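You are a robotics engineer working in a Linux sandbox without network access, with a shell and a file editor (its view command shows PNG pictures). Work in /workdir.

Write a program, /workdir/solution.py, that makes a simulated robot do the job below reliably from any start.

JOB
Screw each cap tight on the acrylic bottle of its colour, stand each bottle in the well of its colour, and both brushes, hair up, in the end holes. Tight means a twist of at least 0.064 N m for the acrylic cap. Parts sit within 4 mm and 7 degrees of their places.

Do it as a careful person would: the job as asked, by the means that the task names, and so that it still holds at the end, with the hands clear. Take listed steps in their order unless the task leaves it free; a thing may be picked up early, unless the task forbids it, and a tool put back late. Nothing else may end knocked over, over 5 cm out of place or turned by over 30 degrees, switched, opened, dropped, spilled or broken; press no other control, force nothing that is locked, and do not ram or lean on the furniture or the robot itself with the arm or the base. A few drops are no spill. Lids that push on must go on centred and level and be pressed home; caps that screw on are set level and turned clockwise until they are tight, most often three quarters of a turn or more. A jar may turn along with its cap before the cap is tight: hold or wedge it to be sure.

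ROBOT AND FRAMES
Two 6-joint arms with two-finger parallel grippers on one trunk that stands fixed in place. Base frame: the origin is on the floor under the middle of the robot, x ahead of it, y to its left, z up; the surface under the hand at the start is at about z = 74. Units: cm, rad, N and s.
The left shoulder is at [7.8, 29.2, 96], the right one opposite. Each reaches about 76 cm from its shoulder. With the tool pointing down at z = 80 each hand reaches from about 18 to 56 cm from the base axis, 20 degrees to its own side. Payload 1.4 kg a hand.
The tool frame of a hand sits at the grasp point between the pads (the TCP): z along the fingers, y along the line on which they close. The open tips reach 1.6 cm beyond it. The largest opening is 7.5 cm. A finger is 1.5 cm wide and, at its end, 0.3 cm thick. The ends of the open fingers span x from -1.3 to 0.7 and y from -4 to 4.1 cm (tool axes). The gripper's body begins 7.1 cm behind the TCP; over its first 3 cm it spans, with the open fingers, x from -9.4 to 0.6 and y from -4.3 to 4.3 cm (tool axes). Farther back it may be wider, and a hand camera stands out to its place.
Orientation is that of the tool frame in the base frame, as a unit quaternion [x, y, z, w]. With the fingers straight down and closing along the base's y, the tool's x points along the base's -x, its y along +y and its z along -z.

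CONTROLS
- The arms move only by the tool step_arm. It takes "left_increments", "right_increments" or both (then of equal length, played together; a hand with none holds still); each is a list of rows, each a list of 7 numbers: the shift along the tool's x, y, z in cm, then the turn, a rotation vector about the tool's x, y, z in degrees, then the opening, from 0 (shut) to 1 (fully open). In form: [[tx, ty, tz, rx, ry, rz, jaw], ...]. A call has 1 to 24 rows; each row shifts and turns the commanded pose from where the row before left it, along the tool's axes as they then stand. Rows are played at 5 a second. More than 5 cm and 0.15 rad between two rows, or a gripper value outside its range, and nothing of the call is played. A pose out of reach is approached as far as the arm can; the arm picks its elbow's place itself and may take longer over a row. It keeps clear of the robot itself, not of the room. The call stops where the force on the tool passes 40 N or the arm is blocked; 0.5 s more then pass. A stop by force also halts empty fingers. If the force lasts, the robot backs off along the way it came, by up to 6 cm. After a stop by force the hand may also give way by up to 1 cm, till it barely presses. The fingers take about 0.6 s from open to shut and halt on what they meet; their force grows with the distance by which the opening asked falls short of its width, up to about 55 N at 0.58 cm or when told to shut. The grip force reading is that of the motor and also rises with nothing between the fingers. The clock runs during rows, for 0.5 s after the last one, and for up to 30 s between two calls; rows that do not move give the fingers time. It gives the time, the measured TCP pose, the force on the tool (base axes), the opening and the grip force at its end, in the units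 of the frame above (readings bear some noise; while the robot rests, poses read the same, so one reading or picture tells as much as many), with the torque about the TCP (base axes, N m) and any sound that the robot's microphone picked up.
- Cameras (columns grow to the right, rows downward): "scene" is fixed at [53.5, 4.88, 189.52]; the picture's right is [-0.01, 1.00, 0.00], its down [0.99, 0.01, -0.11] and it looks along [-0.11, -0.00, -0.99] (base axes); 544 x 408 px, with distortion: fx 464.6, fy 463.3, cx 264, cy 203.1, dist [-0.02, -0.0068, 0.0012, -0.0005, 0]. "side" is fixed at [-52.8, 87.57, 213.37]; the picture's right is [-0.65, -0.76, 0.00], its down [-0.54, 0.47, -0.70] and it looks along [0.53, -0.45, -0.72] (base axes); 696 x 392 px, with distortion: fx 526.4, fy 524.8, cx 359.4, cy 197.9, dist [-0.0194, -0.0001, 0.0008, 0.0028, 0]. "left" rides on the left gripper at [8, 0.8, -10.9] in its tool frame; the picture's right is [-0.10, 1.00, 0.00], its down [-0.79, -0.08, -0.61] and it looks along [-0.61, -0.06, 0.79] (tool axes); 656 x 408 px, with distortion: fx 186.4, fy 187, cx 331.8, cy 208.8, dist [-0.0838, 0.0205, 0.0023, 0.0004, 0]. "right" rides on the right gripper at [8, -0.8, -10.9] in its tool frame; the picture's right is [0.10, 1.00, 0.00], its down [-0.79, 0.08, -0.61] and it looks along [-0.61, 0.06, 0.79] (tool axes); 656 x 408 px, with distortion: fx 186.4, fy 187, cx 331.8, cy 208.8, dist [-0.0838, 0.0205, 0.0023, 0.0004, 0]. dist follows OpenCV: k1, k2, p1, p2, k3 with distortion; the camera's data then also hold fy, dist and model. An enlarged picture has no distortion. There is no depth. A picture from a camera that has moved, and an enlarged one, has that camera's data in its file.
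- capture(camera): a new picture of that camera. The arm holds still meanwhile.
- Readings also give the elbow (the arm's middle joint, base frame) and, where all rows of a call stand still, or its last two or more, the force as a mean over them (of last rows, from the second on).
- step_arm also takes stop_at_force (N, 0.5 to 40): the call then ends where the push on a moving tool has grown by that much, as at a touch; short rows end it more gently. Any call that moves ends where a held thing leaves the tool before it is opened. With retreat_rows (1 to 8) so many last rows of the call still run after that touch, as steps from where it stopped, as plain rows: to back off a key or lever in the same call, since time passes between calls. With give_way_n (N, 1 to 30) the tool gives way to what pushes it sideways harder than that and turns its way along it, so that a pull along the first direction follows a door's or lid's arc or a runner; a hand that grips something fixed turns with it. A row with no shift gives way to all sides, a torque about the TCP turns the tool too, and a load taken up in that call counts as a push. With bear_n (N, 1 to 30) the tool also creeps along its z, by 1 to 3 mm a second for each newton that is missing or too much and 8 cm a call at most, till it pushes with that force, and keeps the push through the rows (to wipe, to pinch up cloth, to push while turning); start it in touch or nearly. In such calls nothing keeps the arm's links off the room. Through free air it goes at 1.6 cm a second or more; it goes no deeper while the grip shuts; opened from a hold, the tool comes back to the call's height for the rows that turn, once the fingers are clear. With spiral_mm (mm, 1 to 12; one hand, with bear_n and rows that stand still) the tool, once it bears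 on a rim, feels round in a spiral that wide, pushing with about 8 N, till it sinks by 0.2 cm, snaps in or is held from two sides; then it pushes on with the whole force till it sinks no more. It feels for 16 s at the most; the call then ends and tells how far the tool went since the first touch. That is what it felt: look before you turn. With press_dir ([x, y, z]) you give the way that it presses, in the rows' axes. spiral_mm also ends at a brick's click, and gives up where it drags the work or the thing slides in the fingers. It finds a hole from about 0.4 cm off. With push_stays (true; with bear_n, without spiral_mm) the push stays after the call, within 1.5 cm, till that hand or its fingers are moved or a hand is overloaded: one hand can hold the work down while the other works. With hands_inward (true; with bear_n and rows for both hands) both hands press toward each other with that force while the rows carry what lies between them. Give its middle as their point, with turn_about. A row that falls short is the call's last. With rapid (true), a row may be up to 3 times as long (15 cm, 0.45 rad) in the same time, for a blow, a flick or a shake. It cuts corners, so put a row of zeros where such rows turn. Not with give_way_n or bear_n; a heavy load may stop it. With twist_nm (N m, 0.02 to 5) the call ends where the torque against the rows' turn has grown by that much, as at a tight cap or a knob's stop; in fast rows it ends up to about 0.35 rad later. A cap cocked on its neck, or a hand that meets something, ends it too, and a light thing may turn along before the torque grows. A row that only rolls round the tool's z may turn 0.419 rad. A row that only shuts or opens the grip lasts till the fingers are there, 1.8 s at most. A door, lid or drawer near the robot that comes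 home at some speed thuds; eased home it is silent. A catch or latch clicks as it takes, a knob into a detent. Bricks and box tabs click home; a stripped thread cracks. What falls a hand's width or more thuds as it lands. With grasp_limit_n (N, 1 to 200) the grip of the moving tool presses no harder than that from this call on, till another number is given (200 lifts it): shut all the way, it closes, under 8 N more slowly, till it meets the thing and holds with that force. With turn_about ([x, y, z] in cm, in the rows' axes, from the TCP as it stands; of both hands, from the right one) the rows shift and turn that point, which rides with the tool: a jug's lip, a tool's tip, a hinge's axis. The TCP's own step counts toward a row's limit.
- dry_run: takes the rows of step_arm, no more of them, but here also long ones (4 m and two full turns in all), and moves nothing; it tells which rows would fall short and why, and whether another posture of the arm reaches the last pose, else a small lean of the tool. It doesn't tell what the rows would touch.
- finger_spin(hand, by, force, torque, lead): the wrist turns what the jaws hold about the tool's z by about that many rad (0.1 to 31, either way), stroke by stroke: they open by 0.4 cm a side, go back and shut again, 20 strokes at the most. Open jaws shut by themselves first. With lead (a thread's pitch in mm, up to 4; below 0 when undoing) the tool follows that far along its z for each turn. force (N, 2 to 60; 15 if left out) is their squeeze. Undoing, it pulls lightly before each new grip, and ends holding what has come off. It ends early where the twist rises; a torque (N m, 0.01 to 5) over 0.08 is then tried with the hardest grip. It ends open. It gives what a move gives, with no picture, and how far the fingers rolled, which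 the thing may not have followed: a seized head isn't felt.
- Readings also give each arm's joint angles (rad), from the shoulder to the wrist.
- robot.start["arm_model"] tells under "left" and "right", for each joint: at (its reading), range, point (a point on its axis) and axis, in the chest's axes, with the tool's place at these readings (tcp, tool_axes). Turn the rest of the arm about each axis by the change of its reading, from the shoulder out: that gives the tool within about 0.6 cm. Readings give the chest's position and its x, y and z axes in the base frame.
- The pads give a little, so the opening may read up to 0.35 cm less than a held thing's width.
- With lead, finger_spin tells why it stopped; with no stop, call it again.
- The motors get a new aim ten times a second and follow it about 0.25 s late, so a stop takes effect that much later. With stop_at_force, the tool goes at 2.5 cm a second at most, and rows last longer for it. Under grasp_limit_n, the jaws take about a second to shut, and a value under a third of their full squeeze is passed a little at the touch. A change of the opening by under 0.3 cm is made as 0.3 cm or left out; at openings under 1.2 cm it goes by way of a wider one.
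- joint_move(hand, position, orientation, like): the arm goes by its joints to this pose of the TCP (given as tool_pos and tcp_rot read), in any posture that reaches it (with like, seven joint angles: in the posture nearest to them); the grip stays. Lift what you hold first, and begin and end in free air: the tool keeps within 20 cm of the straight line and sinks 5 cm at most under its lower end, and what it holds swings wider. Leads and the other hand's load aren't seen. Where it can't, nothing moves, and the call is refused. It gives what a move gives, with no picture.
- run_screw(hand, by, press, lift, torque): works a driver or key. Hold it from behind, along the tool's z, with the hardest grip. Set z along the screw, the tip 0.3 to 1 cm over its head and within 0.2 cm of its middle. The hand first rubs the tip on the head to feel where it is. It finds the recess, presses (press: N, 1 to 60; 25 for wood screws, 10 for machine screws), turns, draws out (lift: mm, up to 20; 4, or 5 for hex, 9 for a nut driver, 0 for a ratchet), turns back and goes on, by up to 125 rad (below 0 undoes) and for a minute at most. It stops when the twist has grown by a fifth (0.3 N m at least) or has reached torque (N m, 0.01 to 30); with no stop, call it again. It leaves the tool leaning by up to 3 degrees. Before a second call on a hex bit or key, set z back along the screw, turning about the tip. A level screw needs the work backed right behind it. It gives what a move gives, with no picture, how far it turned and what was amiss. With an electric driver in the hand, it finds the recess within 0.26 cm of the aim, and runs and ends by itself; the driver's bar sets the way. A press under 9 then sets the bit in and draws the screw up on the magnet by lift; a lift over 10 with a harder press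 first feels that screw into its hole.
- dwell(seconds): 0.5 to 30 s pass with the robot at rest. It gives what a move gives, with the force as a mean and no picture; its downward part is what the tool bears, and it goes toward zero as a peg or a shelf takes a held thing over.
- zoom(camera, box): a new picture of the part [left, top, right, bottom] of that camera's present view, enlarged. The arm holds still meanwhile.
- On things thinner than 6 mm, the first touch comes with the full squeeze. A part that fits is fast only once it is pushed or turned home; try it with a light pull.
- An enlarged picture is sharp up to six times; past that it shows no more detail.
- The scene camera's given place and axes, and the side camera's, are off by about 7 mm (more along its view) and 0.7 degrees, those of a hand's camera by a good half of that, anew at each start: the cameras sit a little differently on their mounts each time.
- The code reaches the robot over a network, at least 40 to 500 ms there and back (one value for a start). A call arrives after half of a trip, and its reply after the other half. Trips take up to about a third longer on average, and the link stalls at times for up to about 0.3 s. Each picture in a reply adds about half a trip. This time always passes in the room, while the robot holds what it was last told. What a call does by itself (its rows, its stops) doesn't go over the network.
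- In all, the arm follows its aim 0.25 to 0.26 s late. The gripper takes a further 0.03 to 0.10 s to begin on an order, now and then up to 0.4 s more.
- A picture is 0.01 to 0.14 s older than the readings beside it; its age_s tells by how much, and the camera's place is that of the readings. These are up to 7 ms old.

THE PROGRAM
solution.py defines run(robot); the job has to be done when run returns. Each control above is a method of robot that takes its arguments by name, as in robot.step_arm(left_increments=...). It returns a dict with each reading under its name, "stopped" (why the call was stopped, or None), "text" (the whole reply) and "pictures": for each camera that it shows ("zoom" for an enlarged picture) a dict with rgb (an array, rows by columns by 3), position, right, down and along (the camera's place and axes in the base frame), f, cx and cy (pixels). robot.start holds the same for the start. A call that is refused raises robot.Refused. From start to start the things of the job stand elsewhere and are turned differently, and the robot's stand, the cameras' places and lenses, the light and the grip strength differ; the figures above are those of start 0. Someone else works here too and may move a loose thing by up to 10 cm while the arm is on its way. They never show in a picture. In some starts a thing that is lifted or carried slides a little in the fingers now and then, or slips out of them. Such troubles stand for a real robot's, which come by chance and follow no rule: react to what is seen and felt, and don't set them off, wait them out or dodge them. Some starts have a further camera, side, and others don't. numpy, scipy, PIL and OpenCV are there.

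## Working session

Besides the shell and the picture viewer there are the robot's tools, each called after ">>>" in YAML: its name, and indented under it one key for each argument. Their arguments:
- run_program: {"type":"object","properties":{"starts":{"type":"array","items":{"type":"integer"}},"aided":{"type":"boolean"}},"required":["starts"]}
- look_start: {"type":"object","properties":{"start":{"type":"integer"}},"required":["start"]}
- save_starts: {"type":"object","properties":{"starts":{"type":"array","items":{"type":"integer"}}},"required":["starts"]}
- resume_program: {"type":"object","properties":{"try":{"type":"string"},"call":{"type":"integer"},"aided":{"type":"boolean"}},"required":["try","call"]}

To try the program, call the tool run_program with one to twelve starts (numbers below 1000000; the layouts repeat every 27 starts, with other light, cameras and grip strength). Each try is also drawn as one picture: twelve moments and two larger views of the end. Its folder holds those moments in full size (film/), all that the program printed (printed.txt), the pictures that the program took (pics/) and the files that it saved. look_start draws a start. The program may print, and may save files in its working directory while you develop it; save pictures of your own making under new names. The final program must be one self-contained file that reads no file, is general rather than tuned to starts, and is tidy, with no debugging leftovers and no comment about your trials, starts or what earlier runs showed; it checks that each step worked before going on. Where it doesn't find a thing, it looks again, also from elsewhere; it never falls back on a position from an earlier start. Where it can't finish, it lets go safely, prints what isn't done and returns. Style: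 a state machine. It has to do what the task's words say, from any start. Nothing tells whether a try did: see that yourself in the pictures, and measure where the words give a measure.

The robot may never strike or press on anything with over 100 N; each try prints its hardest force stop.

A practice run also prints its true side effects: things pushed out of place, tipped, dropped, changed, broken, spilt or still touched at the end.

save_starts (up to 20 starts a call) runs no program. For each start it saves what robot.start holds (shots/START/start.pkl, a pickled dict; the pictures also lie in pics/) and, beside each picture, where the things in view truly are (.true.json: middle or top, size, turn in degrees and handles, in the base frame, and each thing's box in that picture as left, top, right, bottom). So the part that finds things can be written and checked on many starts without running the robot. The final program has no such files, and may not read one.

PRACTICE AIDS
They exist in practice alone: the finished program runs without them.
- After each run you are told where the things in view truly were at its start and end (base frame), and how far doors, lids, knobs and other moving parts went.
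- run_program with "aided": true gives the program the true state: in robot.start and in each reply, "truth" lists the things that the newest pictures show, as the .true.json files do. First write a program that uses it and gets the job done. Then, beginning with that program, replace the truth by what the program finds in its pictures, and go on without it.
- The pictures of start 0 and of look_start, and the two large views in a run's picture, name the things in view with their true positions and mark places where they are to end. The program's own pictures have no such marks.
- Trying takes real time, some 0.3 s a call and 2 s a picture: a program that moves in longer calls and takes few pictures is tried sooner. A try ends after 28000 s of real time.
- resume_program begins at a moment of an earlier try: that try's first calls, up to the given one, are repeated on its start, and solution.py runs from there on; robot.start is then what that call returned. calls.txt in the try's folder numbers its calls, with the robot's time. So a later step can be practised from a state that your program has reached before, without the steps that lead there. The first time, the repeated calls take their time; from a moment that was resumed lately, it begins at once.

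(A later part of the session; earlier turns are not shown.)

```bash
cd /workdir && wc -l parts/* && cat parts/00_head* parts/10_geometry* parts/20_pictures*
```

```text
    18 parts/00_head.py
   145 parts/10_geometry.py
   199 parts/20_pictures.py
   108 parts/30_stand.py
   258 parts/40_arm.py
   153 parts/50_things.py
   155 parts/60_scene.py
   252 parts/70_planning.py
   272 parts/80_finding.py
   155 parts/85_eyes.py
   267 parts/90_hands.py
   137 parts/95_job.py
  2119 total
"""Paint stand job."""
from contextlib import contextmanager, suppress
from dataclasses import dataclass, replace
from enum import Enum
from functools import cached_property
from itertools import chain

import cv2
import numpy as np
from scipy.optimize import least_squares
from scipy.spatial.transform import Rotation

TABLE_Z, BOARD_Z = 74.0, 74.6


class Trouble(Exception):
    """A step did not go as planned."""

# ---------------------------------------------------------------- geometry

UP = np.array([0.0, 0.0, 1.0])
TOOL_DOWN = np.diag([-1.0, 1.0, -1.0])


def unit(v):
    v = np.asarray(v, float)
    return v / np.maximum(np.linalg.norm(v, axis=-1, keepdims=True), 1e-9)


def dot(a, b):
    return (a * b).sum(-1)


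def norm(v):
    return np.linalg.norm(v, axis=-1)


def apply(rotation, v):
    return (rotation @ np.asarray(v, float)[..., None])[..., 0]


def inverse(rotation):
    return np.swapaxes(rotation, -1, -2)


def about(axis, angle):
    """Rotations by the given angles about axis 0, 1 or 2."""
    c, s = np.cos(angle), np.sin(angle)
    i, j = (axis + 1) % 3, (axis + 2) % 3
    out = np.zeros(np.shape(angle) + (3, 3))
    out[..., axis, axis] = 1
    out[..., i, i] = out[..., j, j] = c
    out[..., i, j], out[..., j, i] = -s, s
    return out


def from_vector(v):
    return Rotation.from_rotvec(v).as_matrix()


def to_vector(rotation):
    return Rotation.from_matrix(rotation).as_rotvec()


def angle_between(a, b):
    return np.arctan2(norm(np.cross(a, b)), dot(a, b))


def turn_onto(a, b):
    """The shortest rotation that takes direction a to direction b."""
    return from_vector(unit(np.cross(a, b)) * angle_between(a, b)[..., None])


def across(axis):
    """Two unit vectors at right angles to an axis and to each other."""
    first = unit(np.cross(axis, np.where(np.abs(axis[..., 2:]) > 0.9, [1.0, 0, 0], UP)))
    return first, np.cross(axis, first)


def tool_axes(heading, lean):
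    """Tool axes with level jaws, leaning from straight down toward a heading."""
    return about(2, heading) @ about(1, -np.asarray(lean, float)) @ TOOL_DOWN


def grid(*ranges):
    """All combinations of the given values, one array for each range."""
    return [a.ravel() for a in np.meshgrid(*ranges, indexing="ij")]


def cube(centre, half):
    return centre + np.stack(grid(*[[-half, half]] * 3), 1)


def degrees(first, last, step):
    return np.radians(np.arange(first, last + step / 2, step))


@dataclass(eq=False)
class Solid:
    """A box, or a cylinder about its third axis, with half its sizes."""
    centre: np.ndarray
    axes: np.ndarray
    half: np.ndarray
    round: bool = False

    def distance(self, points):
        """No more than the distance of the points from the solid; negative inside it."""
        x, y, z = np.moveaxis(np.abs((points - self.centre) @ self.axes), -1, 0)
        if self.round:
            return np.maximum(np.sqrt(x * x + y * y) - self.half[0], z - self.half[2])
        return np.maximum(np.maximum(x - self.half[0], y - self.half[1]), z - self.half[2])


# -------------------------------------------------------------- kinematics

JOINT_LOW = np.array([-2.583, -1.536, 0.60, -1.536, 0.25, -2.059])
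JOINT_HIGH = np.array([3.019, 2.059, 3.054, 1.536, 2.89, 2.059])
SHOULDER_OUT, UPPER_ARM, WRIST_LINK = 2.0, 26.4, 7.4
FOREARM = np.array([24.5, 0.0, 6.0])
ELBOW_STRAIGHT = np.arctan2(FOREARM[2], FOREARM[0])
WRIST_TO_TCP = np.array([4.4, 0.0, 16.63])


def arm_root(side):
    return np.array([6.0, 30.0 * side, 96.0])


def forward(side, q):
    """The ideal arm: TCP, tool axes, and the places of shoulder, elbow and both wrist joints."""
    q = np.moveaxis(np.asarray(q, float), -1, 0)
    plane = about(2, -side * q[0])
    shoulder = arm_root(side) + apply(plane, [SHOULDER_OUT, 0, 0])
    elbow = shoulder + apply(plane @ about(1, q[1]), [0, 0, UPPER_ARM])
    pitch = elbow + apply(plane @ about(1, q[1] + q[2] - np.pi / 2), FOREARM)
    link = plane @ about(1, q[1] + q[2] + q[3] - np.pi)
    wrist = pitch + apply(link, [0, 0, -WRIST_LINK])
    axes = link @ about(0, side * (q[4] - np.pi / 2)) @ about(2, side * q[5]) @ TOOL_DOWN
    return wrist + apply(axes, WRIST_TO_TCP), axes, (shoulder, elbow, pitch, wrist)


def backward(side, tcp, axes):
    """Joint angles of the ideal arm for a tool pose; NaN where it is too far away."""
    wrist = tcp - apply(axes, WRIST_TO_TCP) - arm_root(side)
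    heading = np.arctan2(wrist[..., 1], wrist[..., 0])
    m = about(2, -heading) @ axes @ TOOL_DOWN
    swing = np.arcsin(np.clip(-m[..., 1, 2], -1, 1))
    pitch = np.arctan2(m[..., 0, 2], m[..., 2, 2])
    roll = np.arctan2(m[..., 1, 0], m[..., 1, 1])
    out = np.hypot(wrist[..., 0], wrist[..., 1]) - SHOULDER_OUT + WRIST_LINK * np.sin(pitch)
    high = wrist[..., 2] + WRIST_LINK * np.cos(pitch)
    forearm = norm(FOREARM)
    cosine = (out ** 2 + high ** 2 - UPPER_ARM ** 2 - forearm ** 2) / (2 * UPPER_ARM * forearm)
    bend = np.arccos(np.where(np.abs(cosine) <= 1, cosine, np.nan))
    shoulder = np.arctan2(out, high) - np.arctan2(forearm * np.sin(bend), UPPER_ARM + forearm * cosine)
    elbow = bend + ELBOW_STRAIGHT
    return np.stack([-side * heading, shoulder, elbow, pitch + np.pi - shoulder - elbow,
                     side * swing + np.pi / 2, side * roll], -1)


def joint_room(q):
    """How far the nearest joint is from its end; negative where a pose can't be reached."""
    return np.nan_to_num(np.minimum(q - JOINT_LOW, JOINT_HIGH - q).min(-1), nan=-1.0)

# ---------------------------------------------------------------- pictures

BROWN = np.array([0.2, -0.3])           # the chroma of the board
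WHITE = np.array([-0.1, 0.2])           # the tint of white paper on it


class View:
    """A picture together with the best known pose of its camera."""

    def __init__(self, picture, place=None, axes=None):
        self.rgb = picture["rgb"]
        self.size = np.array(self.rgb.shape[1::-1])
        self.focal = np.array([picture["f"], picture.get("fy", picture["f"])])
        self.centre = np.array([picture["cx"], picture["cy"]])
        self.dist = picture.get("dist")
        self.stated_place = np.array(picture["position"], float)
        self.stated_axes = Rotation.from_matrix(
            np.stack([picture["right"], picture["down"], picture["along"]], 1)).as_matrix()
        self.place = self.stated_place if place is None else place
        self.axes = self.stated_axes if axes is None else axes
        self.hidden = None              # a mask of what the robot covers
        self.covariance = None          # of the camera's turn and shift, once landmarks have fixed them

    def project(self, points):
        local = (points - self.place) @ self.axes
        xy = local[..., :2] / np.maximum(local[..., 2:], 0.1)
        if self.dist is not None:
            k1, k2, p1, p2 = self.dist[:4]
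            x, y = xy[..., 0], xy[..., 1]
            rr = np.minimum(x * x + y * y, 9.0)
            radial = 1 + k1 * rr + k2 * rr * rr
            xy = np.stack([x * radial + 2 * p1 * x * y + p2 * (rr + 2 * x * x),
                           y * radial + 2 * p2 * x * y + p1 * (rr + 2 * y * y)], -1)
        return self.centre + self.focal * xy

    def on_level(self, pixels, z):
        """Where the rays through pixels of an undistorted picture meet the level z."""
        xy = (np.asarray(pixels, float) - self.centre) / self.focal
        rays = np.concatenate([xy, np.ones_like(xy[..., :1])], -1) @ self.axes.T
        return self.place + rays * (z - self.place[2]) / np.minimum(rays[..., 2:], -1e-3)

    def shows(self, pixels, border=2):
        inside = np.all((pixels >= border) & (pixels <= self.size - 1 - border), -1)
        return inside if self.hidden is None else inside & (sample(self.hidden, pixels) < 0.5)

    def hide(self, centres, radii):
        """Mask what some balls cover."""
        if self.hidden is None:
            self.hidden = np.zeros(self.rgb.shape[:2], np.uint8)
        depths = (centres - self.place) @ self.axes[:, 2]
        for centre, radius, depth in zip(centres, np.broadcast_to(radii, len(centres)), depths):
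            if depth > 2 * radius:
                size = radius * self.scale_at(centre) * norm(centre - self.place) / depth
                cv2.circle(self.hidden, self.project(centre).astype(int).tolist(), int(size) + 1, 1, -1)

    def scale_at(self, point):
        """Pixels to the centimetre at a point."""
        return self.focal[0] / max((point - self.place) @ self.axes[:, 2], 1.0)

    def smooth(self, blur):
        return cv2.GaussianBlur(np.sqrt(self.rgb.astype(np.float32) + 4), (0, 0), blur)

    @cached_property
    def softened(self):
        return packed(self.smooth(1.1))

    @cached_property
    def edge_field(self):
        """The doubled angle of the edges' normals, as vectors that are short where there is no edge."""
        image = self.smooth(2.0)
        gx, gy = cv2.Sobel(image, -1, 1, 0) / 8, cv2.Sobel(image, -1, 0, 1) / 8
        xx, xy, yy = dot(gx, gx), dot(gx, gy), dot(gy, gy)
        return packed(cv2.GaussianBlur(np.stack([xx - yy, 2 * xy], 2) / (xx + yy + 0.004)[..., None], (0, 0), 1.5))

    @cached_property
    def tint(self):
        """Colour, regardless of brightness, as a vector from the brown of board and table."""
        red, green, blue = np.moveaxis(np.log(cv2.GaussianBlur(self.rgb.astype(np.float32), (0, 0), 1) + 8), 2, 0)
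        chroma = np.stack([red - green, blue - (red + green) / 2], 2)
        brown = np.vstack([BROWN, chroma[norm(chroma - BROWN) < 0.3]])
        return packed(chroma - np.median(brown, axis=0))


def packed(image):
    """An image in thousandths, which halves its size."""
    return np.round(1000 * image).astype(np.int16)


def sample(image, pixels):
    """Interpolated values of an image at an array of pixel positions."""
    flat = np.clip(np.asarray(pixels, np.float32).reshape(-1, 2), -1e4, 1e4)
    padded = np.concatenate([flat, np.zeros((-len(flat) % 256, 2), np.float32)]).reshape(-1, 256, 2)
    values = cv2.remap(image, padded, None, cv2.INTER_LINEAR, borderMode=cv2.BORDER_REPLICATE)
    values = values * np.float32(0.001 if image.dtype == np.int16 else 1)
    return values.reshape((-1,) + image.shape[2:])[:len(flat)].reshape(np.shape(pixels)[:-1] + image.shape[2:])


def project_edges(view, points, tangents):
    """Pixels of edge points and the normals of the edges there."""
    pixels = view.project(points)
    along = unit(view.project(points + 0.01 * tangents) - pixels)
    return pixels, np.stack([-along[..., 1], along[..., 0]], -1)


def nearest_edges(image, pixels, normals, reach):
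    """For each pixel, the offset along its normal to a clear nearby edge, and whether there is one."""
    steps = np.arange(-reach - 1.5, reach + 1.51, 0.5)
    profile = sample(image, pixels[:, None] + steps[:, None] * normals[:, None])
    slope = norm(profile[:, 2:] - profile[:, :-2])
    before, middle, after, steps = slope[:, :-2], slope[:, 1:-1], slope[:, 2:], steps[2:-2]
    peaks = (middle >= before) & (middle >= after)
    merit = np.minimum(middle, 0.6) * peaks * np.exp(-0.5 * (steps / (0.6 * reach)) ** 2)
    best = np.arange(len(pixels)), merit.argmax(1)
    curve = np.minimum(before[best] - 2 * middle[best] + after[best], -1e-6)
    return steps[best[1]] + 0.25 * (before[best] - after[best]) / curve, merit[best] > 0.07


def outline_merit(views, outline, trials):
    """For each set of parameters, how well an outline runs along the edges in the views, from -1 to 1."""
    total, count = 0, 10
    for view in views:
        points, tangents, usable = outline(trials, view)
        pixels, n = project_edges(view, points, tangents)
        f, usable = sample(view.edge_field, pixels), usable & view.shows(pixels)
        agreement = f[..., 0] * (n[..., 0] ** 2 - n[..., 1] ** 2) + 2 * f[..., 1] * n[..., 0] * n[..., 1]
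        total, count = total + (agreement * usable).sum(-1), count + usable.sum(-1)
    return total / np.maximum(count, 0.8 * np.median(count))


def search_outline(views, outline, guess, spread, rng, count=3000):
    """Coarse random search for the parameters at which an outline lies along edges in the views."""
    trials = guess + spread * rng.normal(size=(count, len(guess)))
    trials[0], keep = guess, max(count // 250, 4)
    for shrink in (0.25, 0.16, 0.1, 0.07, 0.045, 0.0):
        merits = np.concatenate([outline_merit(views, outline, part)
                                 for part in np.array_split(trials, len(trials) // 400 + 1)])
        best = trials[np.argsort(-merits)[:keep]]
        trials = np.vstack([best, np.repeat(best, 30, 0) + shrink * spread * rng.normal(size=(30 * keep, len(guess)))])
    return best[0]


@dataclass
class Fit:
    values: np.ndarray
    covariance: np.ndarray
    shown: np.ndarray       # for each view, how many points of the outline it shows
    matched: np.ndarray     # and how many of them lie on edges

    def count(self):
        return self.matched.sum()

    def share(self):
        return self.matched.sum() / max(self.shown.sum(), 1)


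def fit_outline(views, outline, guess, spread, reaches=(8, 5, 3, 3), prior=None, slack=None):
    """Refine the parameters of an outline on the edges in views, each of which may be off by a slack in pixels."""
    size, shifts = len(guess), np.zeros(2 * len(views))
    values, prior = np.append(guess, shifts), np.append(guess if prior is None else prior, shifts)
    spread = np.append(spread, shifts + 1e-3 if slack is None else np.repeat(slack, 2))
    nudges = np.vstack([np.zeros(len(values)), 1e-3 * np.eye(len(values))])

    def drawn(values, number):
        pixels = views[number].project(outline(values[:size] + nudges[:size + 1, :size], views[number])[0])
        moved = (values + nudges)[:, None, size + 2 * number:size + 2 * number + 2]
        return np.concatenate([pixels, np.repeat(pixels[:1], len(shifts), 0)]) + moved

    for reach in reaches:
        targets, shown = [], []
        for number, view in enumerate(views):
            points, tangents, usable = outline(values[:size], view)
            pixels, normals = drawn(values, number)[0], project_edges(view, points, tangents)[1]
            usable = usable & view.shows(pixels, 4)
            offsets, found = nearest_edges(view.softened, pixels, normals, reach)
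            targets.append((pixels + offsets[:, None] * normals, normals, usable & found))
            shown.append(usable.sum())
        for _ in range(4):
            misses = [dot(drawn(values, number) - edges, normals)[:, used]
                      for number, (edges, normals, used) in enumerate(targets)]
            errors, *nudged = np.concatenate(misses, 1)
            slopes = (nudged - errors).T / 1e-3
            weighted = slopes / (1 + (errors / (0.25 * reach)) ** 2)[:, None]
            information = weighted.T @ slopes + np.diag(1 / spread ** 2)
            values = values - np.linalg.solve(information, weighted.T @ errors + (values - prior) / spread ** 2)
    return Fit(values[:size], np.linalg.inv(information)[:size, :size], np.array(shown),
               np.array([(np.abs(miss[0]) < 1.3).sum() for miss in misses]))


def straight_edge(start, end, count):
    start, end = np.array(start, float), np.array(end, float)
    parts = 0.07 + 0.86 * (np.arange(count)[:, None] + 0.5) / count
    return start + parts * (end - start), np.tile(unit(end - start), (count, 1))


def level_circle(centre, radius, count):
    a = np.arange(count) * 2 * np.pi / count
    out = np.stack([np.cos(a), np.sin(a), 0 * a], 1)
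    return np.array(centre) + radius * out, np.cross(UP, out)
```

```bash
cd /workdir && cat parts/40_arm*
```

```text
# -------------------------------------------------------------------- arms

FULL_GAP = 7.5
JOINT_FRICTION = np.array([0.002, 0.004, 0.002, 0.009, 0.008, 0.010])    # rad by which a joint trails its aim
JOINT_SLACK = np.array([0.001, 0.0015, 0.002, 0.003, 0.003, 0.005])      # rad that count as arrived
JOINT_STIFFNESS = np.array([320, 320, 320, 25, 25, 25]) * 100.0          # N cm / rad

# A finger in tool axes, level by level: z, its edge toward -x, its thickness.
FINGER = np.array([(1.6, -0.6, 0.3), (0.9, -1.2, 0.47), (0.1, -1.9, 0.66), (-0.9, -2.8, 0.9), (-2.2, -4.0, 1.5),
                   (-3.8, -5.5, 2.3), (-5.1, -9.6, 2.8)])
FINGER_FRONT = 0.65
FINGER_BALLS = np.array([(x, way * thick / 2, z - 0.3 * thick, thick / 2) for z, back, thick in FINGER
                         for x in np.linspace(back + thick / 2, FINGER_FRONT - thick / 2,
                                              int((FINGER_FRONT - back) / (0.5 + thick / 2)) + 2)
                         for way in (-1, 1)])
HAND_BALLS = np.array([(x, y, -7.3, 1.8) for x in (-8.3, -5.7, -3.1, -0.5) for y in (-3.3, -1.1, 1.1, 3.3)]
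                      + [(-4.4, 0, -10.5, 3.6), (-8.3, 0, -9.6, 2.2), (-4.4, 0, -13.5, 3.6), (-4.4, 0, -16.6, 4.6),
                         (0.5, 0, -12.3, 1.6), (3, 0, -12.3, 1.6), (5.5, 0, -12.3, 1.6), (8.7, 0, -11.8, 2.9)])


class Camera:
    """One of the robot's cameras. `pose_of` corrects the stated pose of its pictures."""

    def __init__(self, robot, name):
        self.robot, self.name = robot, name
        self.full = View(robot.start["pictures"][name])
        self.turn, self.shift = np.eye(3), np.zeros(3)

    def pose_of(self, view):
        return view.stated_place + self.shift, self.turn @ view.stated_axes

    def adopt(self, view):
        self.turn, self.shift = view.axes @ view.stated_axes.T, view.place - view.stated_place

    def look(self, points):
        """An enlarged picture that takes in the points."""
        self.full.place, self.full.axes = self.pose_of(self.full)
        size = self.full.size
        pixels = np.clip(self.full.project(points), 0, size)
        half = np.maximum(np.ptp(pixels, axis=0) / size, 1 / 6).max() * size / 2
        middle = np.clip((pixels.min(0) + pixels.max(0)) / 2, half, size - half)
        box = [int(round(v)) for v in np.concatenate([middle - half, middle + half])]
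        view = View(self.robot.zoom(camera=self.name, box=box)["pictures"]["zoom"])
        view.place, view.axes = self.pose_of(view)
        return view


class HandCamera(Camera):
    def __init__(self, robot, arm):
        super().__init__(robot, arm.name)
        self.arm = arm
        tcp, axes, _ = forward(arm.side, arm.q)
        self.mount_place, self.mount_axes = (self.full.place - tcp) @ axes, axes.T @ self.full.axes

    def joints_of(self, view):
        axes = view.stated_axes @ self.mount_axes.T
        return backward(self.arm.side, view.stated_place - axes @ self.mount_place, axes)

    def pose_at(self, q):
        tcp, axes = self.arm.pose(q)
        errors = self.arm.errors
        return (tcp + apply(axes, self.mount_place + errors[14:17]),
                axes @ from_vector(errors[11:14]) @ self.mount_axes)

    def pose_of(self, view):
        return self.pose_at(self.arm.q if view is self.full else self.joints_of(view))

    def look(self, points):
        """As for any camera, but with the arm at rest and the hand's own fingers masked."""
        self.arm.rest()
        view = super().look(points)
        tcp, axes = self.arm.pose()
        view.hidden = np.zeros(view.rgb.shape[:2], np.uint8)
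        finger = np.array([(x, self.arm.gap / 2 + y, z + 0.05) for z, back, thick in FINGER
                           for x in (back - 0.1, FINGER_FRONT + 0.1) for y in (-0.05, thick + 0.15)])
        palm = np.stack(grid([-9.6, 0.8], [-6, 6], [-5.6, -8]), 1)
        for part in (finger, finger * [1, -1, 1], palm):
            pixels = np.clip(view.project(tcp + part @ axes.T), -2e4, 2e4).astype(np.int32)
            cv2.fillConvexPoly(view.hidden, cv2.convexHull(pixels), 1)
        return view


class Arm:
    """One arm, with a model of how its true pose differs from its readings."""

    # joint zeros, shift and tilt of the arm's foot, turn and shift of the hand camera, play of the wrist's joints
    USUAL_ERRORS = np.append(np.zeros(17), [0.004, 0.003])
    ERROR_SPREAD = np.repeat([0.02, 0.04, 1.5, 0.012, 0.004, 0.35, 0.0015], [3, 3, 3, 2, 3, 3, 2])
    VIEW_NOISE = np.diag(np.repeat([0.0018, 0.045], 3) ** 2)

    def __init__(self, robot, name):
        self.robot, self.name, self.side = robot, name, 1 if name == "left" else -1
        self.errors = self.USUAL_ERRORS
        self.stations = []              # joint readings, each with the camera's true place and axes and their covariance
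        self.read(robot.start)
        self.aim, self.opening = self.q, min(self.gap, FULL_GAP)
        self.load = None                # what the hand holds, in tool axes
        self.moving, self.parked = False, False
        self.camera = HandCamera(robot, self)

    def read(self, reply):
        axes = Rotation.from_quat(reply[self.name + "_tcp_rot"]).as_matrix()
        self.q = backward(self.side, np.array(reply[self.name + "_tool_pos"]), axes)
        if np.isnan(self.q).any():
            self.q = np.delete(reply[self.name + "_joint angles"], 2)
        self.gap, self.force = reply[self.name + "_finger_gap"], np.array(reply[self.name + "_ft_force"])
        return reply

    def foot(self):
        return arm_root(self.side), from_vector(np.append(self.errors[9:11], 0)), self.errors[6:9]

    def offsets(self, q):
        """True joint angles less their readings. The hand's weight takes up the play of the wrist."""
        pitch, swing, roll = q[..., 1] + q[..., 2] + q[..., 3] - np.pi, q[..., 4] - np.pi / 2, q[..., 5]
        below = WRIST_LINK + 5 * np.cos(swing) - 1.5 * np.sin(swing) * np.sin(roll)
        levers = np.stack([-below * np.sin(pitch) - 1.5 * np.cos(roll) * np.cos(pitch),
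                           -np.cos(pitch) * (5 * np.sin(swing) + 1.5 * np.sin(roll) * np.cos(swing))], -1)
        return self.errors[:6] + self.errors[17:] * np.tanh(levers) @ np.eye(6)[3:5]

    def pose(self, q=None):
        """The true TCP and tool axes at joint readings."""
        q = self.q if q is None else q
        tcp, axes, _ = forward(self.side, q + self.offsets(q))
        root, tilt, shift = self.foot()
        return (tcp - root) @ tilt.T + root + shift, tilt @ axes

    def usual_shift(self):
        """How far the tool truly is from its reading when it is low and near the robot."""
        q = backward(self.side, np.array([25.0, 15 * self.side, 80]), TOOL_DOWN)
        return self.pose(q)[0] - forward(self.side, q)[0]

    def joints(self, tcp, axes):
        """The joint readings at which the tool truly has a pose."""
        root, tilt, shift = self.foot()
        q = backward(self.side, (tcp - shift - root) @ tilt + root, tilt.T @ axes)
        return q - self.offsets(q - self.errors[:6])

    def balls(self, q, gap, load=None):
        """Centres and radii of balls that cover the hand, its load and the forearm."""
        fingers = FINGER_BALLS + np.sign(FINGER_BALLS) * [0, gap / 2, 0, 0]
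        parts = np.vstack([fingers, HAND_BALLS] + ([] if load is None else [np.column_stack(load.balls())]))
        tcp, axes = self.pose(q)
        _, elbow, pitch, _ = (joint[..., None, :] for joint in forward(self.side, q)[2])
        forearm = pitch + np.linspace(0, 1, 6)[:, None] * (elbow - pitch)
        return (np.concatenate([tcp[..., None, :] + parts[:, :3] @ inverse(axes), forearm], -2),
                np.append(parts[:, 3], np.full(6, 5.0)))

    def carried(self):
        return self.load.carried(*self.pose())

    def load_solids(self, margin=0.0):
        return [] if self.load is None else self.carried().solids(margin)

    def note(self, view):
        """Keep the true camera pose of a view, along with the first and the latest others."""
        station = self.camera.joints_of(view), view.place, view.axes, view.covariance
        self.stations = self.stations[:8] + self.stations[8:][-15:] + [station]

    def calibrate(self):
        """Fit the error model to the noted camera poses; gives the misfit, 1 being usual."""
        q, places, axes, covariances = (np.array(part) for part in zip(*self.stations))
        weights = np.linalg.inv(np.linalg.cholesky(covariances + self.VIEW_NOISE))

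        def misfit(errors):
            self.errors = errors
            place, turned = self.camera.pose_at(q)
            misses = np.column_stack([to_vector(turned @ inverse(axes)), place - places])
            return np.append(apply(weights, misses), (errors - self.USUAL_ERRORS) / self.ERROR_SPREAD)

        result = least_squares(misfit, self.errors, x_scale=self.ERROR_SPREAD, loss="soft_l1", f_scale=2.5)
        self.errors = result.x
        return np.sqrt(np.mean(result.fun[:6 * len(q)] ** 2))

    def anchor(self):
        """Set the commanded pose, which steps are counted from, to where the arm is."""
        self.aim = np.clip(self.q, JOINT_LOW + 0.01, JOINT_HIGH - 0.01)
        tcp, axes, _ = forward(self.side, self.aim)
        with suppress(self.robot.Refused):
            self.read(self.robot.joint_move(
                hand=self.name, position=tcp.tolist(), orientation=Rotation.from_matrix(axes).as_quat().tolist(),
                like=np.insert(self.aim, 2, 0).tolist()))

    def rest(self):
        if self.moving:
            self.read(self.robot.dwell(seconds=0.5))
        self.moving = False

    def send(self, aims, **options):
        """Play one row for each of at most 24 joint aims. Gives the reason if the call ended early."""
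        tcp, axes, _ = forward(self.side, np.vstack([self.aim, aims]))
        back = inverse(axes[:-1])
        rows = np.column_stack([apply(back, np.diff(tcp, axis=0)), np.degrees(to_vector(back @ axes[1:])),
                                np.full(len(aims), self.opening / FULL_GAP)])
        reply = self.read(self.robot.step_arm(**{self.name + "_increments": rows.tolist()}, **options))
        self.moving, self.parked = np.abs(rows[-2:, :6]).max() > 0, False
        stopped = reply["stopped"] or next((key for key in reply if "out of reach" in key), None)
        self.aim = self.q if stopped else aims[-1]
        return stopped

    def aims_along(self, path, stride, turn, push):
        """Aims for a path of joint angles, set ahead by the joints' friction and by their give under a push."""
        path = np.vstack([self.q, path])
        tcp, axes, _ = forward(self.side, path)
        stretch = 1 / np.sin(np.clip(path[:, 2] - ELBOW_STRAIGHT, 0.2, np.pi / 2))     # a straight elbow is slow
        cost = np.max([norm(np.diff(tcp, axis=0)) / stride, norm(to_vector(inverse(axes[:-1]) @ axes[1:])) / turn,
                       np.abs(np.diff(stretch)) / 0.13], axis=0)
        progress = np.concatenate([[0], np.cumsum(cost + 1e-6)])
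        stations = np.linspace(0, progress[-1], int(progress[-1]) + 2)
        points = np.stack([np.interp(stations, progress, column) for column in path.T], 1)
        lead, aims = np.clip(self.aim - self.q, -JOINT_FRICTION, JOINT_FRICTION), []
        for before, point in zip(points, points[1:]):
            keen = np.minimum(np.abs(point - before) / (0.5 * JOINT_SLACK), 1)
            lead = lead + keen * (JOINT_FRICTION * np.sign(point - before) - lead)
            aims.append(point + lead + self.give(point, push))
        return np.array(aims)

    def give(self, q, push):
        """How far the joints yield when the TCP pushes straight down with a force."""
        heights = forward(self.side, q + np.vstack([np.zeros(6), 1e-5 * np.eye(6)]))[0][:, 2]
        return -push * (heights[1:] - heights[0]) / 1e-5 / JOINT_STIFFNESS

    def follow(self, path, stride=3.0, push=0.0):
        aims = self.aims_along(path, stride, min(0.11, 0.06 * stride), push)
        aims = np.vstack([aims, np.tile(aims[-1], (2, 1))])
        for part in np.array_split(aims, (len(aims) - 1) // 24 + 1):
            stopped = self.send(part)
            if stopped:
                raise Trouble(f"the {self.name} arm was stopped: {stopped}")

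    def glide(self, tcp, axes, stride=1.0, push=0.0):
        """Move straight to a pose; gives its joint angles."""
        first, turned = self.pose()
        parts = np.linspace(0, 1, 9)[1:, None]
        path = self.joints(first + parts * (tcp - first), from_vector(parts * to_vector(axes @ turned.T)) @ turned)
        if joint_room(path).min() < 0:
            raise Trouble(f"the {self.name} arm can't reach that far")
        self.follow(path, stride, push)
        return path[-1]

    def settle(self, q, tolerance, point, tries=8):
        """Nudge the aim until a point of the tool rests where the joint angles q put it; gives the miss."""
        for attempt in range(tries):
            if self.miss(q, point) < tolerance * (1 + attempt / tries):
                break
            error = np.clip(q - self.q, -0.03, 0.03)
            way = np.sign(error)
            slack = np.maximum(0.7 * JOINT_FRICTION - (self.aim - self.q) * way, 0) * way
            self.send(np.tile(self.aim + np.where(np.abs(error) > JOINT_SLACK, 0.7 * error + slack, 0), (3, 1)))
        return self.miss(q, point)

    def miss(self, q, point):
        tcp, axes = self.pose(np.array([self.q, q]))
        shift = np.diff(tcp + apply(axes, point), axis=0)[0]
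        return norm(shift * [1, 1, 0.5]) + max(0, 5 * norm(to_vector(axes[0] @ axes[1].T)) - 0.07)

    def grip(self, opening, force=None):
        self.opening = float(np.clip(opening, 0, FULL_GAP))
        self.send(np.tile(self.aim, (2, 1)), **({} if force is None else {"grasp_limit_n": force}))
```

```bash
cd /workdir && cat parts/50_things* parts/60_scene*
```

```text
# ------------------------------------------------------------------ things


class Shape:
    """A solid of revolution. Places on it are given as (height above its foot, radius)."""

    def __init__(self, name, profile, lines, bodies, painted, grips, rim=None):
        self.name, self.profile, self.bodies, self.painted = name, np.array(profile), bodies, np.array(painted)
        self.rim = rim                          # the height of the cap's rim, if it is a bottle with its cap on
        self.length, self.radius = self.profile.max(0)
        self.grips = np.array(grips)            # height on the shape, depth along the tool's z, width, cost
        steps = np.diff(self.profile, axis=0)
        normals = unit(np.stack([-steps[:, 1], steps[:, 0]], 1))
        sides = [(*(corner + part * step), step[1] / step[0], way)
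                 for corner, step in zip(self.profile, steps) if step[0] > 0.25 and corner[1] + step[1] > 0
                 for count in [int(step[0] / (0.2 + 0.04 * self.length)) + 1]
                 for part in (np.arange(count) + 0.5) / count for way in (-1, 1)]
        rims = [(*corner, *before, *after, corner[0] in lines, angle)
                for corner, before, after in zip(self.profile[1:], normals, normals[1:])
                if corner[0] in lines or dot(before, after) < 0.97
                for angle in np.linspace(0, 2 * np.pi, int(10 + 14 * corner[1]), endpoint=False)]
        self.sides, self.rims = np.array(sides).T, np.array(rims).T

    def outline(self, middle, axis, eye):
        """Points on the silhouette and on lines of the surface, their tangents, and which ones face the eye."""
        middle, axis = middle[..., None, :], axis[..., None, :]
        foot = middle - axis * self.length / 2
        above = dot(eye - foot, axis)
        aside = eye - foot - above[..., None] * axis
        height, radius, slope, way = self.sides
        cosine = (radius + slope * (above - height)) / np.maximum(norm(aside), 1e-3)
        sine = way * np.sqrt(np.maximum(1 - cosine ** 2, 0))
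        out = cosine.clip(-1, 1)[..., None] * unit(aside) + sine[..., None] * np.cross(axis, unit(aside))
        sides = foot + height[:, None] * axis + radius[:, None] * out, axis + slope[:, None] * out, np.abs(cosine) < 0.9

        height, radius, up_1, out_1, up_2, out_2, line, angle = self.rims
        first, second = across(axis)
        cosine, sine = np.cos(angle)[:, None], np.sin(angle)[:, None]
        out = cosine * first + sine * second
        up, outward = above - height, dot(aside, out) - radius
        faces_1, faces_2 = up_1 * up + out_1 * outward, up_2 * up + out_2 * outward
        seen = (faces_1 * faces_2 < 0) | ((line > 0) & (np.minimum(faces_1, faces_2) > 0.25 * np.hypot(up, outward)))
        rims = foot + height[:, None] * axis + radius[:, None] * out, cosine * second - sine * first, seen
        return tuple(np.concatenate(pair, -1 if pair[0].dtype == bool else -2) for pair in zip(sides, rims))

    def paint_points(self, middle, axis, eye):
        """Points on the coloured parts, and which of them face the eye."""
        middle, axis = middle[..., None, :], axis[..., None, :]
        height, radius, angle = (a[:, None] for a in (*np.repeat(self.painted, 3, 0).T,
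                                                      np.tile([-1.0, 0, 1], len(self.painted))))
        toward = unit(eye - middle - dot(eye - middle, axis)[..., None] * axis)
        out = np.cos(angle) * toward + np.sin(angle) * np.cross(axis, toward)
        return (middle + (height - self.length / 2) * axis + radius * out,
                (height[:, 0] < self.length - 0.05) | (dot(unit(eye - middle), axis) > 0.15))


BODY_PROFILE = [(0, 0), (0, 1.5), (0.3, 1.75), (6.4, 1.75), (6.95, 1.63), (7.4, 1.32), (7.68, 0.97)]
CAP_PROFILE = [(0, 0), (0, 1.41), (1.4, 1.41), (1.95, 1.35), (2.1, 1.21), (2.11, 1.16), (2.12, 0)]
LABEL_HEIGHTS = 0.82, 6.16              # the edges of a bottle's label, which is white on half of its round
CAP_SET, CAP_TIGHT = 8.33, 7.73      # height of a cap's rim on its bottle, at both ends of the thread
CAP_GRIP, BODY_GRIP = (1.35, 0.9, 2.8, 0), (5.6, 0.7, 3.5, 0)


def bottle_with_cap(rim):
    return Shape("bottle", BODY_PROFILE + [(rim - 0.02, 0.97)] + [(rim + s, r) for s, r in CAP_PROFILE[1:]],
                 lines=[rim + 2.11], bodies=[(0, 7.4, 1.75), (7.4, rim + 2.15, 1.41)],
                 painted=[(6.7, 1.67), (7.1, 1.48), (rim + 2.12, 0.6)], grips=[(rim + 1.2, 0.9, 2.8, 0), BODY_GRIP],
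                 rim=rim)


CAP = Shape("cap", CAP_PROFILE, lines=[2.11], bodies=[(0, 2.12, 1.41)], painted=[(2.12, 0.6), (2.12, -0.6)],
            grips=[CAP_GRIP, (1.5, 1.1, 2.8, 0.4)])
BOTTLE = Shape("bottle", BODY_PROFILE + [(8.8, 0.95), (8.81, 0.81), (8.82, 0)], lines=[8.81],
               bodies=[(0, 7.4, 1.75), (7.4, 8.8, 1.0)], painted=[(6.7, 1.67), (7.1, 1.48)],
               grips=[BODY_GRIP, (4.2, 0.7, 3.5, 0)])
SCREWING = [bottle_with_cap(rim) for rim in np.linspace(CAP_SET, CAP_TIGHT, 4)]
LOOSE, CAPPED = SCREWING[0], SCREWING[-1]
BRUSH = Shape("brush", [(0, 0), (0.03, 0.15), (0.2, 0.3), (2.5, 0.4), (5, 0.47), (11, 0.53), (13.48, 0.47),
                        (13.5, 0.46), (15, 0.42), (19.5, 0)], lines=[13.48],
              bodies=[(0, 15.5, 0.5), (15.5, 19.5, 0.85)],
              painted=[(height, 0.15) for height in (0.6, 2, 3.5, 5, 8, 10.5, 12, 13)],
              grips=[(10.0, 0.8, 1.05, 0), (11.0, 0.8, 1.05, 0.1), (8.0, 0.8, 1.05, 0.1), (10.0, 1.3, 1.05, 0.5)])


@dataclass(eq=False)
class Thing:
    """A cap, bottle or brush. Its axis points from its foot to its top; `middle` is None while it is not found."""
    shape: Shape
    paint: int = None                   # the well that its colour belongs to
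    middle: np.ndarray = None
    axis: np.ndarray = None
    capping: bool = False               # a bottle's cap has been set on it, but is not yet known to be tight
    turned: float = 0.0                 # rad by which that cap has been turned since
    failures: int = 0

    def __str__(self):
        return "a brush" if self.shape is BRUSH else f"the {self.shape.name} of well {self.paint + 1}"

    def update(self, seen):
        self.shape, self.middle, self.axis = seen.shape, seen.middle, seen.axis

    def looks(self):
        """The shapes that it may have by now."""
        return [BOTTLE] + SCREWING if self.capping else [self.shape]

    def shaped(self, shape):
        return replace(self, shape=shape).put(self.at(0), self.axis)

    def at(self, height):
        return self.middle + (np.asarray(height, float)[..., None] - self.shape.length / 2) * self.axis

    def put(self, foot, axis=UP):
        """The thing as it would be with its foot at a place."""
        return replace(self, middle=foot + axis * self.shape.length / 2, axis=axis)

    def carried(self, tcp, axes):
        """A thing given in tool axes, in the base frame."""
        return replace(self, middle=tcp + axes @ self.middle, axis=axes @ self.axis)

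    def seen_from(self, tcp, axes):
        return replace(self, middle=(self.middle - tcp) @ axes, axis=self.axis @ axes)

    def tilt(self):
        return angle_between(self.axis, UP)

    def is_askew(self):
        """Whether it is a cap that leans on an edge, and would drop onto its rim on a level place."""
        return self.shape is CAP and 0.1 < self.tilt() < 0.6

    def is_overturned(self):
        return self.shape is CAP and self.tilt() > 1.2

    def righted(self):
        return replace(self, axis=UP) if self.is_askew() else self

    def distance(self, points):
        """Negative for points well inside the thing itself."""
        height = (points - self.at(0)) @ self.axis
        return norm(points - self.at(height)) - np.interp(height, *self.shape.profile.T, left=0, right=0) + 0.03

    def solids(self, margin=0.0):
        axes = np.column_stack([*across(self.axis), self.axis])
        return [Solid(self.at((low + high) / 2), axes, np.array([radius, radius, (high - low) / 2]) + margin, True)
                for low, high, radius in self.shape.bodies]

    def balls(self):
        radius = max(self.shape.radius, 0.8)
        heights = np.linspace(0.5 * radius, self.shape.length - 0.5 * radius, int(self.shape.length / radius) + 1)
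        return self.at(heights), np.full(len(heights), 1.1 * radius)

    def corners(self, margin):
        reach = self.shape.radius + margin
        return np.vstack([cube(end, reach) for end in self.at([self.shape.radius, min(self.shape.length - 1, 14)])])
# ------------------------------------------------------------------- scene

BOARD_HALF, BOARD_OFFSET = np.array([16.5, 40.0, 0.3]), -4.6
REST_HEIGHT, REST_BARS = 1.17, [4.1, 12.9]     # the rest on which the brushes lie, and where its bars cross them
BAR_MIDDLE, BAR_HALF = np.array([3.5, 0, 82.2]), np.array([13.1, 44.5, 3.4])    # the bar that carries the arms
CEILING = 86.0                          # above all that stands on the board, except for the brushes
MOST_FAILURES = 6                       # after so many, a thing is left alone
EVERYWHERE = np.array([300.0, 300.0, 50.0])


class Scene:
    """What is known of the workplace."""

    def __init__(self, arms):
        self.arms, self.stand, self.board, self.hues, self.rests = arms, None, None, None, []
        self.caps = [Thing(CAP, paint) for paint in range(5)]
        self.bottles = [Thing(BOTTLE, paint) for paint in range(5)]
        self.brushes = [Thing(BRUSH), Thing(BRUSH)]

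    def things(self):
        """A cap that is on its bottle counts as part of it."""
        loose = [cap for cap, bottle in zip(self.caps, self.bottles) if bottle.shape is BOTTLE]
        return self.bottles + self.brushes + loose

    def missing(self):
        return [thing for thing in self.things() if thing.middle is None]

    def usable(self):
        return [thing for thing in self.things() if thing.middle is not None and thing.failures < MOST_FAILURES]

    @contextmanager
    def hiding(self, things):
        """The scene as it would be without some things."""
        places = [thing.middle for thing in things]
        for thing in things:
            thing.middle = None
        try:
            yield
        finally:
            for thing, place in zip(things, places):
                thing.middle = place

    def homes(self, thing):
        """Where the foot of a thing may be at the end."""
        return {CAPPED: self.stand.wells()[thing.paint or 0][None], BRUSH: self.stand.holes()}.get(thing.shape, [])

    def is_home(self, thing):
        return thing.middle is not None and thing.tilt() < 0.12 and any(
            norm(thing.at(0) - foot) < 0.9 for foot in self.homes(thing))

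    def lay_rests(self):
        """Put in the bars of the rest under the brushes that lie on it."""
        for brush in self.brushes:
            if brush.middle is not None and brush.tilt() > 1.4 and brush.middle[2] > BOARD_Z + REST_HEIGHT \
                    and all(rest.distance(brush.at(REST_BARS)).min() > 1.0 for rest in self.rests):
                axes = about(2, np.arctan2(brush.axis[1], brush.axis[0]))
                self.rests += [Solid(bar * [1, 1, 0] + BOARD_Z * UP, axes, np.array([0.55, 2.4, 1.65]))
                               for bar in brush.at(REST_BARS)]

    def lay_board(self):
        self.board = Solid(self.stand.at([BOARD_OFFSET, 0, -BOARD_HALF[2]]), self.stand.axes, BOARD_HALF)

    def on_board(self, x, y, z):
        return self.board.centre * [1, 1, 0] + np.stack(grid(x, y, z), 1) @ self.board.axes.T

    def inside_board(self, points):
        """How far points lie inside the board's rim."""
        return (BOARD_HALF - np.abs((points - self.board.centre) @ self.board.axes))[..., :2].min(-1)

    def support(self, points):
        return np.where(self.inside_board(points) > 0, BOARD_Z, TABLE_Z)

    def settled(self, thing):
        """A thing that stands about upright on the board or the table, set exactly so."""
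        foot = thing.at(0) * [1, 1, 0] + self.support(thing.at(0)) * UP
        return thing.put(foot) if thing.tilt() < 0.1 and norm(foot - thing.at(0)) < 0.35 else thing

    def solids(self, without=()):
        """All that stands on the table."""
        found = [Solid(np.array([0, 0, TABLE_Z - EVERYWHERE[2]]), np.eye(3), EVERYWHERE)] + self.rests
        if self.stand is not None:
            found += [self.board] + self.stand.solids()
        return found + self.clutter(without)

    def clutter(self, without=()):
        return [solid for thing in self.things() if thing.middle is not None and thing not in without
                for solid in thing.solids()]

    def room_at(self, point):
        """How far a point is from anything known but the brushes' rest."""
        return min(solid.distance(point) for solid in self.solids() if solid not in self.rests)

    def depth_of(self, goal):
        """How far the foot of a thing at a goal lies below the rim of a well, a hole or a neck."""
        return next(rise for rise in np.arange(0, 20, 0.05) if self.room_at(goal.at(0) + (rise + 0.02) * UP) > 0)

    def landmarks(self, eye):
        """Points on the edges of the stand and the board that an eye can see, and their tangents."""
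        corners = self.on_board(*np.outer(BOARD_HALF[:2], [-1, 1]), BOARD_Z)[[0, 1, 3, 2, 0]]
        edges = [self.stand.edges(eye)]
        for start, end in zip(corners, corners[1:]):
            drop = (BOARD_Z - TABLE_Z) * UP * (np.cross(end - start, eye - start)[2] > 0)
            edges.append(straight_edge(start - drop, end - drop, int(norm(end - start))))
        points, tangents = (np.vstack(part) for part in zip(*edges))
        seen = in_sight(points, eye, self.solids())
        return points[seen], tangents[seen]

    def backdrop(self):
        """The space behind the board, where a leaflet or anything else may stand."""
        if self.board is None:
            return Solid(np.array([100.0, 0, 75]), np.eye(3), np.array([50.0, 150, 30]))
        axes = self.board.axes @ about(1, 0.35)
        foot = self.on_board(BOARD_HALF[0] + 1.8, 0, TABLE_Z)[0]
        return Solid(foot + axes @ [40, 0, 14], axes, np.array([40.0, 150, 15]))

    def obstacles(self, arm, without=()):
        """All that an arm has to keep clear of while the other one is parked."""
        shift = arm.usual_shift()
        robot = [Solid(BAR_MIDDLE + shift, np.eye(3), BAR_HALF)]
        robot += [Solid(arm_root(side) + shift - 12 * UP, np.eye(3), np.array([5.5, 5.5, height]), True)
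                  for side, height in ((arm.side, 17), (-arm.side, 28))]
        return self.solids(without) + robot + [self.backdrop()]

    def other_arms(self, arm):
        return [Solid(centre, np.eye(3), np.full(3, radius), True)
                for other in self.arms if other is not arm and not other.parked
                for centre, radius in zip(*other.balls(other.q, other.gap)) if radius > 0.4]


def ceiling(height):
    return Solid(np.array([0, 0, height - EVERYWHERE[2]]), np.eye(3), EVERYWHERE)


def clearance(arm, q, gap, solids, load=None):
    """For each set of joint angles, how near the arm comes to the solids; 2 stands for anything more."""
    centres, radii = arm.balls(q, gap, load)
    centres = np.ascontiguousarray(np.moveaxis(centres, -2, 0)).reshape(len(radii), -1, 3)
    gaps = np.full(centres.shape[1], 2.0)
    if len(gaps):
        low, high = centres.min(1) - radii[:, None] - 2, centres.max(1) + radii[:, None] + 2
        for solid in solids:
            reach = np.abs(solid.axes) @ solid.half
            near = np.all((low < solid.centre + reach) & (high > solid.centre - reach), -1)
            if near.any():
                gaps = np.minimum(gaps, (solid.distance(centres[near]) - radii[near, None]).min(0))
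    return gaps.reshape(np.shape(q)[:-1])


def in_sight(points, eye, solids):
    steps = np.minimum(0.3 * 1.18 ** np.arange(30), 0.9 * norm(eye - points)[..., None])
    rays = points[..., None, :] + steps[..., None] * unit(eye - points)[..., None, :]
    clear = np.ones(points.shape[:-1], bool)
    for solid in solids:
        clear &= solid.distance(rays).min(-1) > -0.03
    return clear
```

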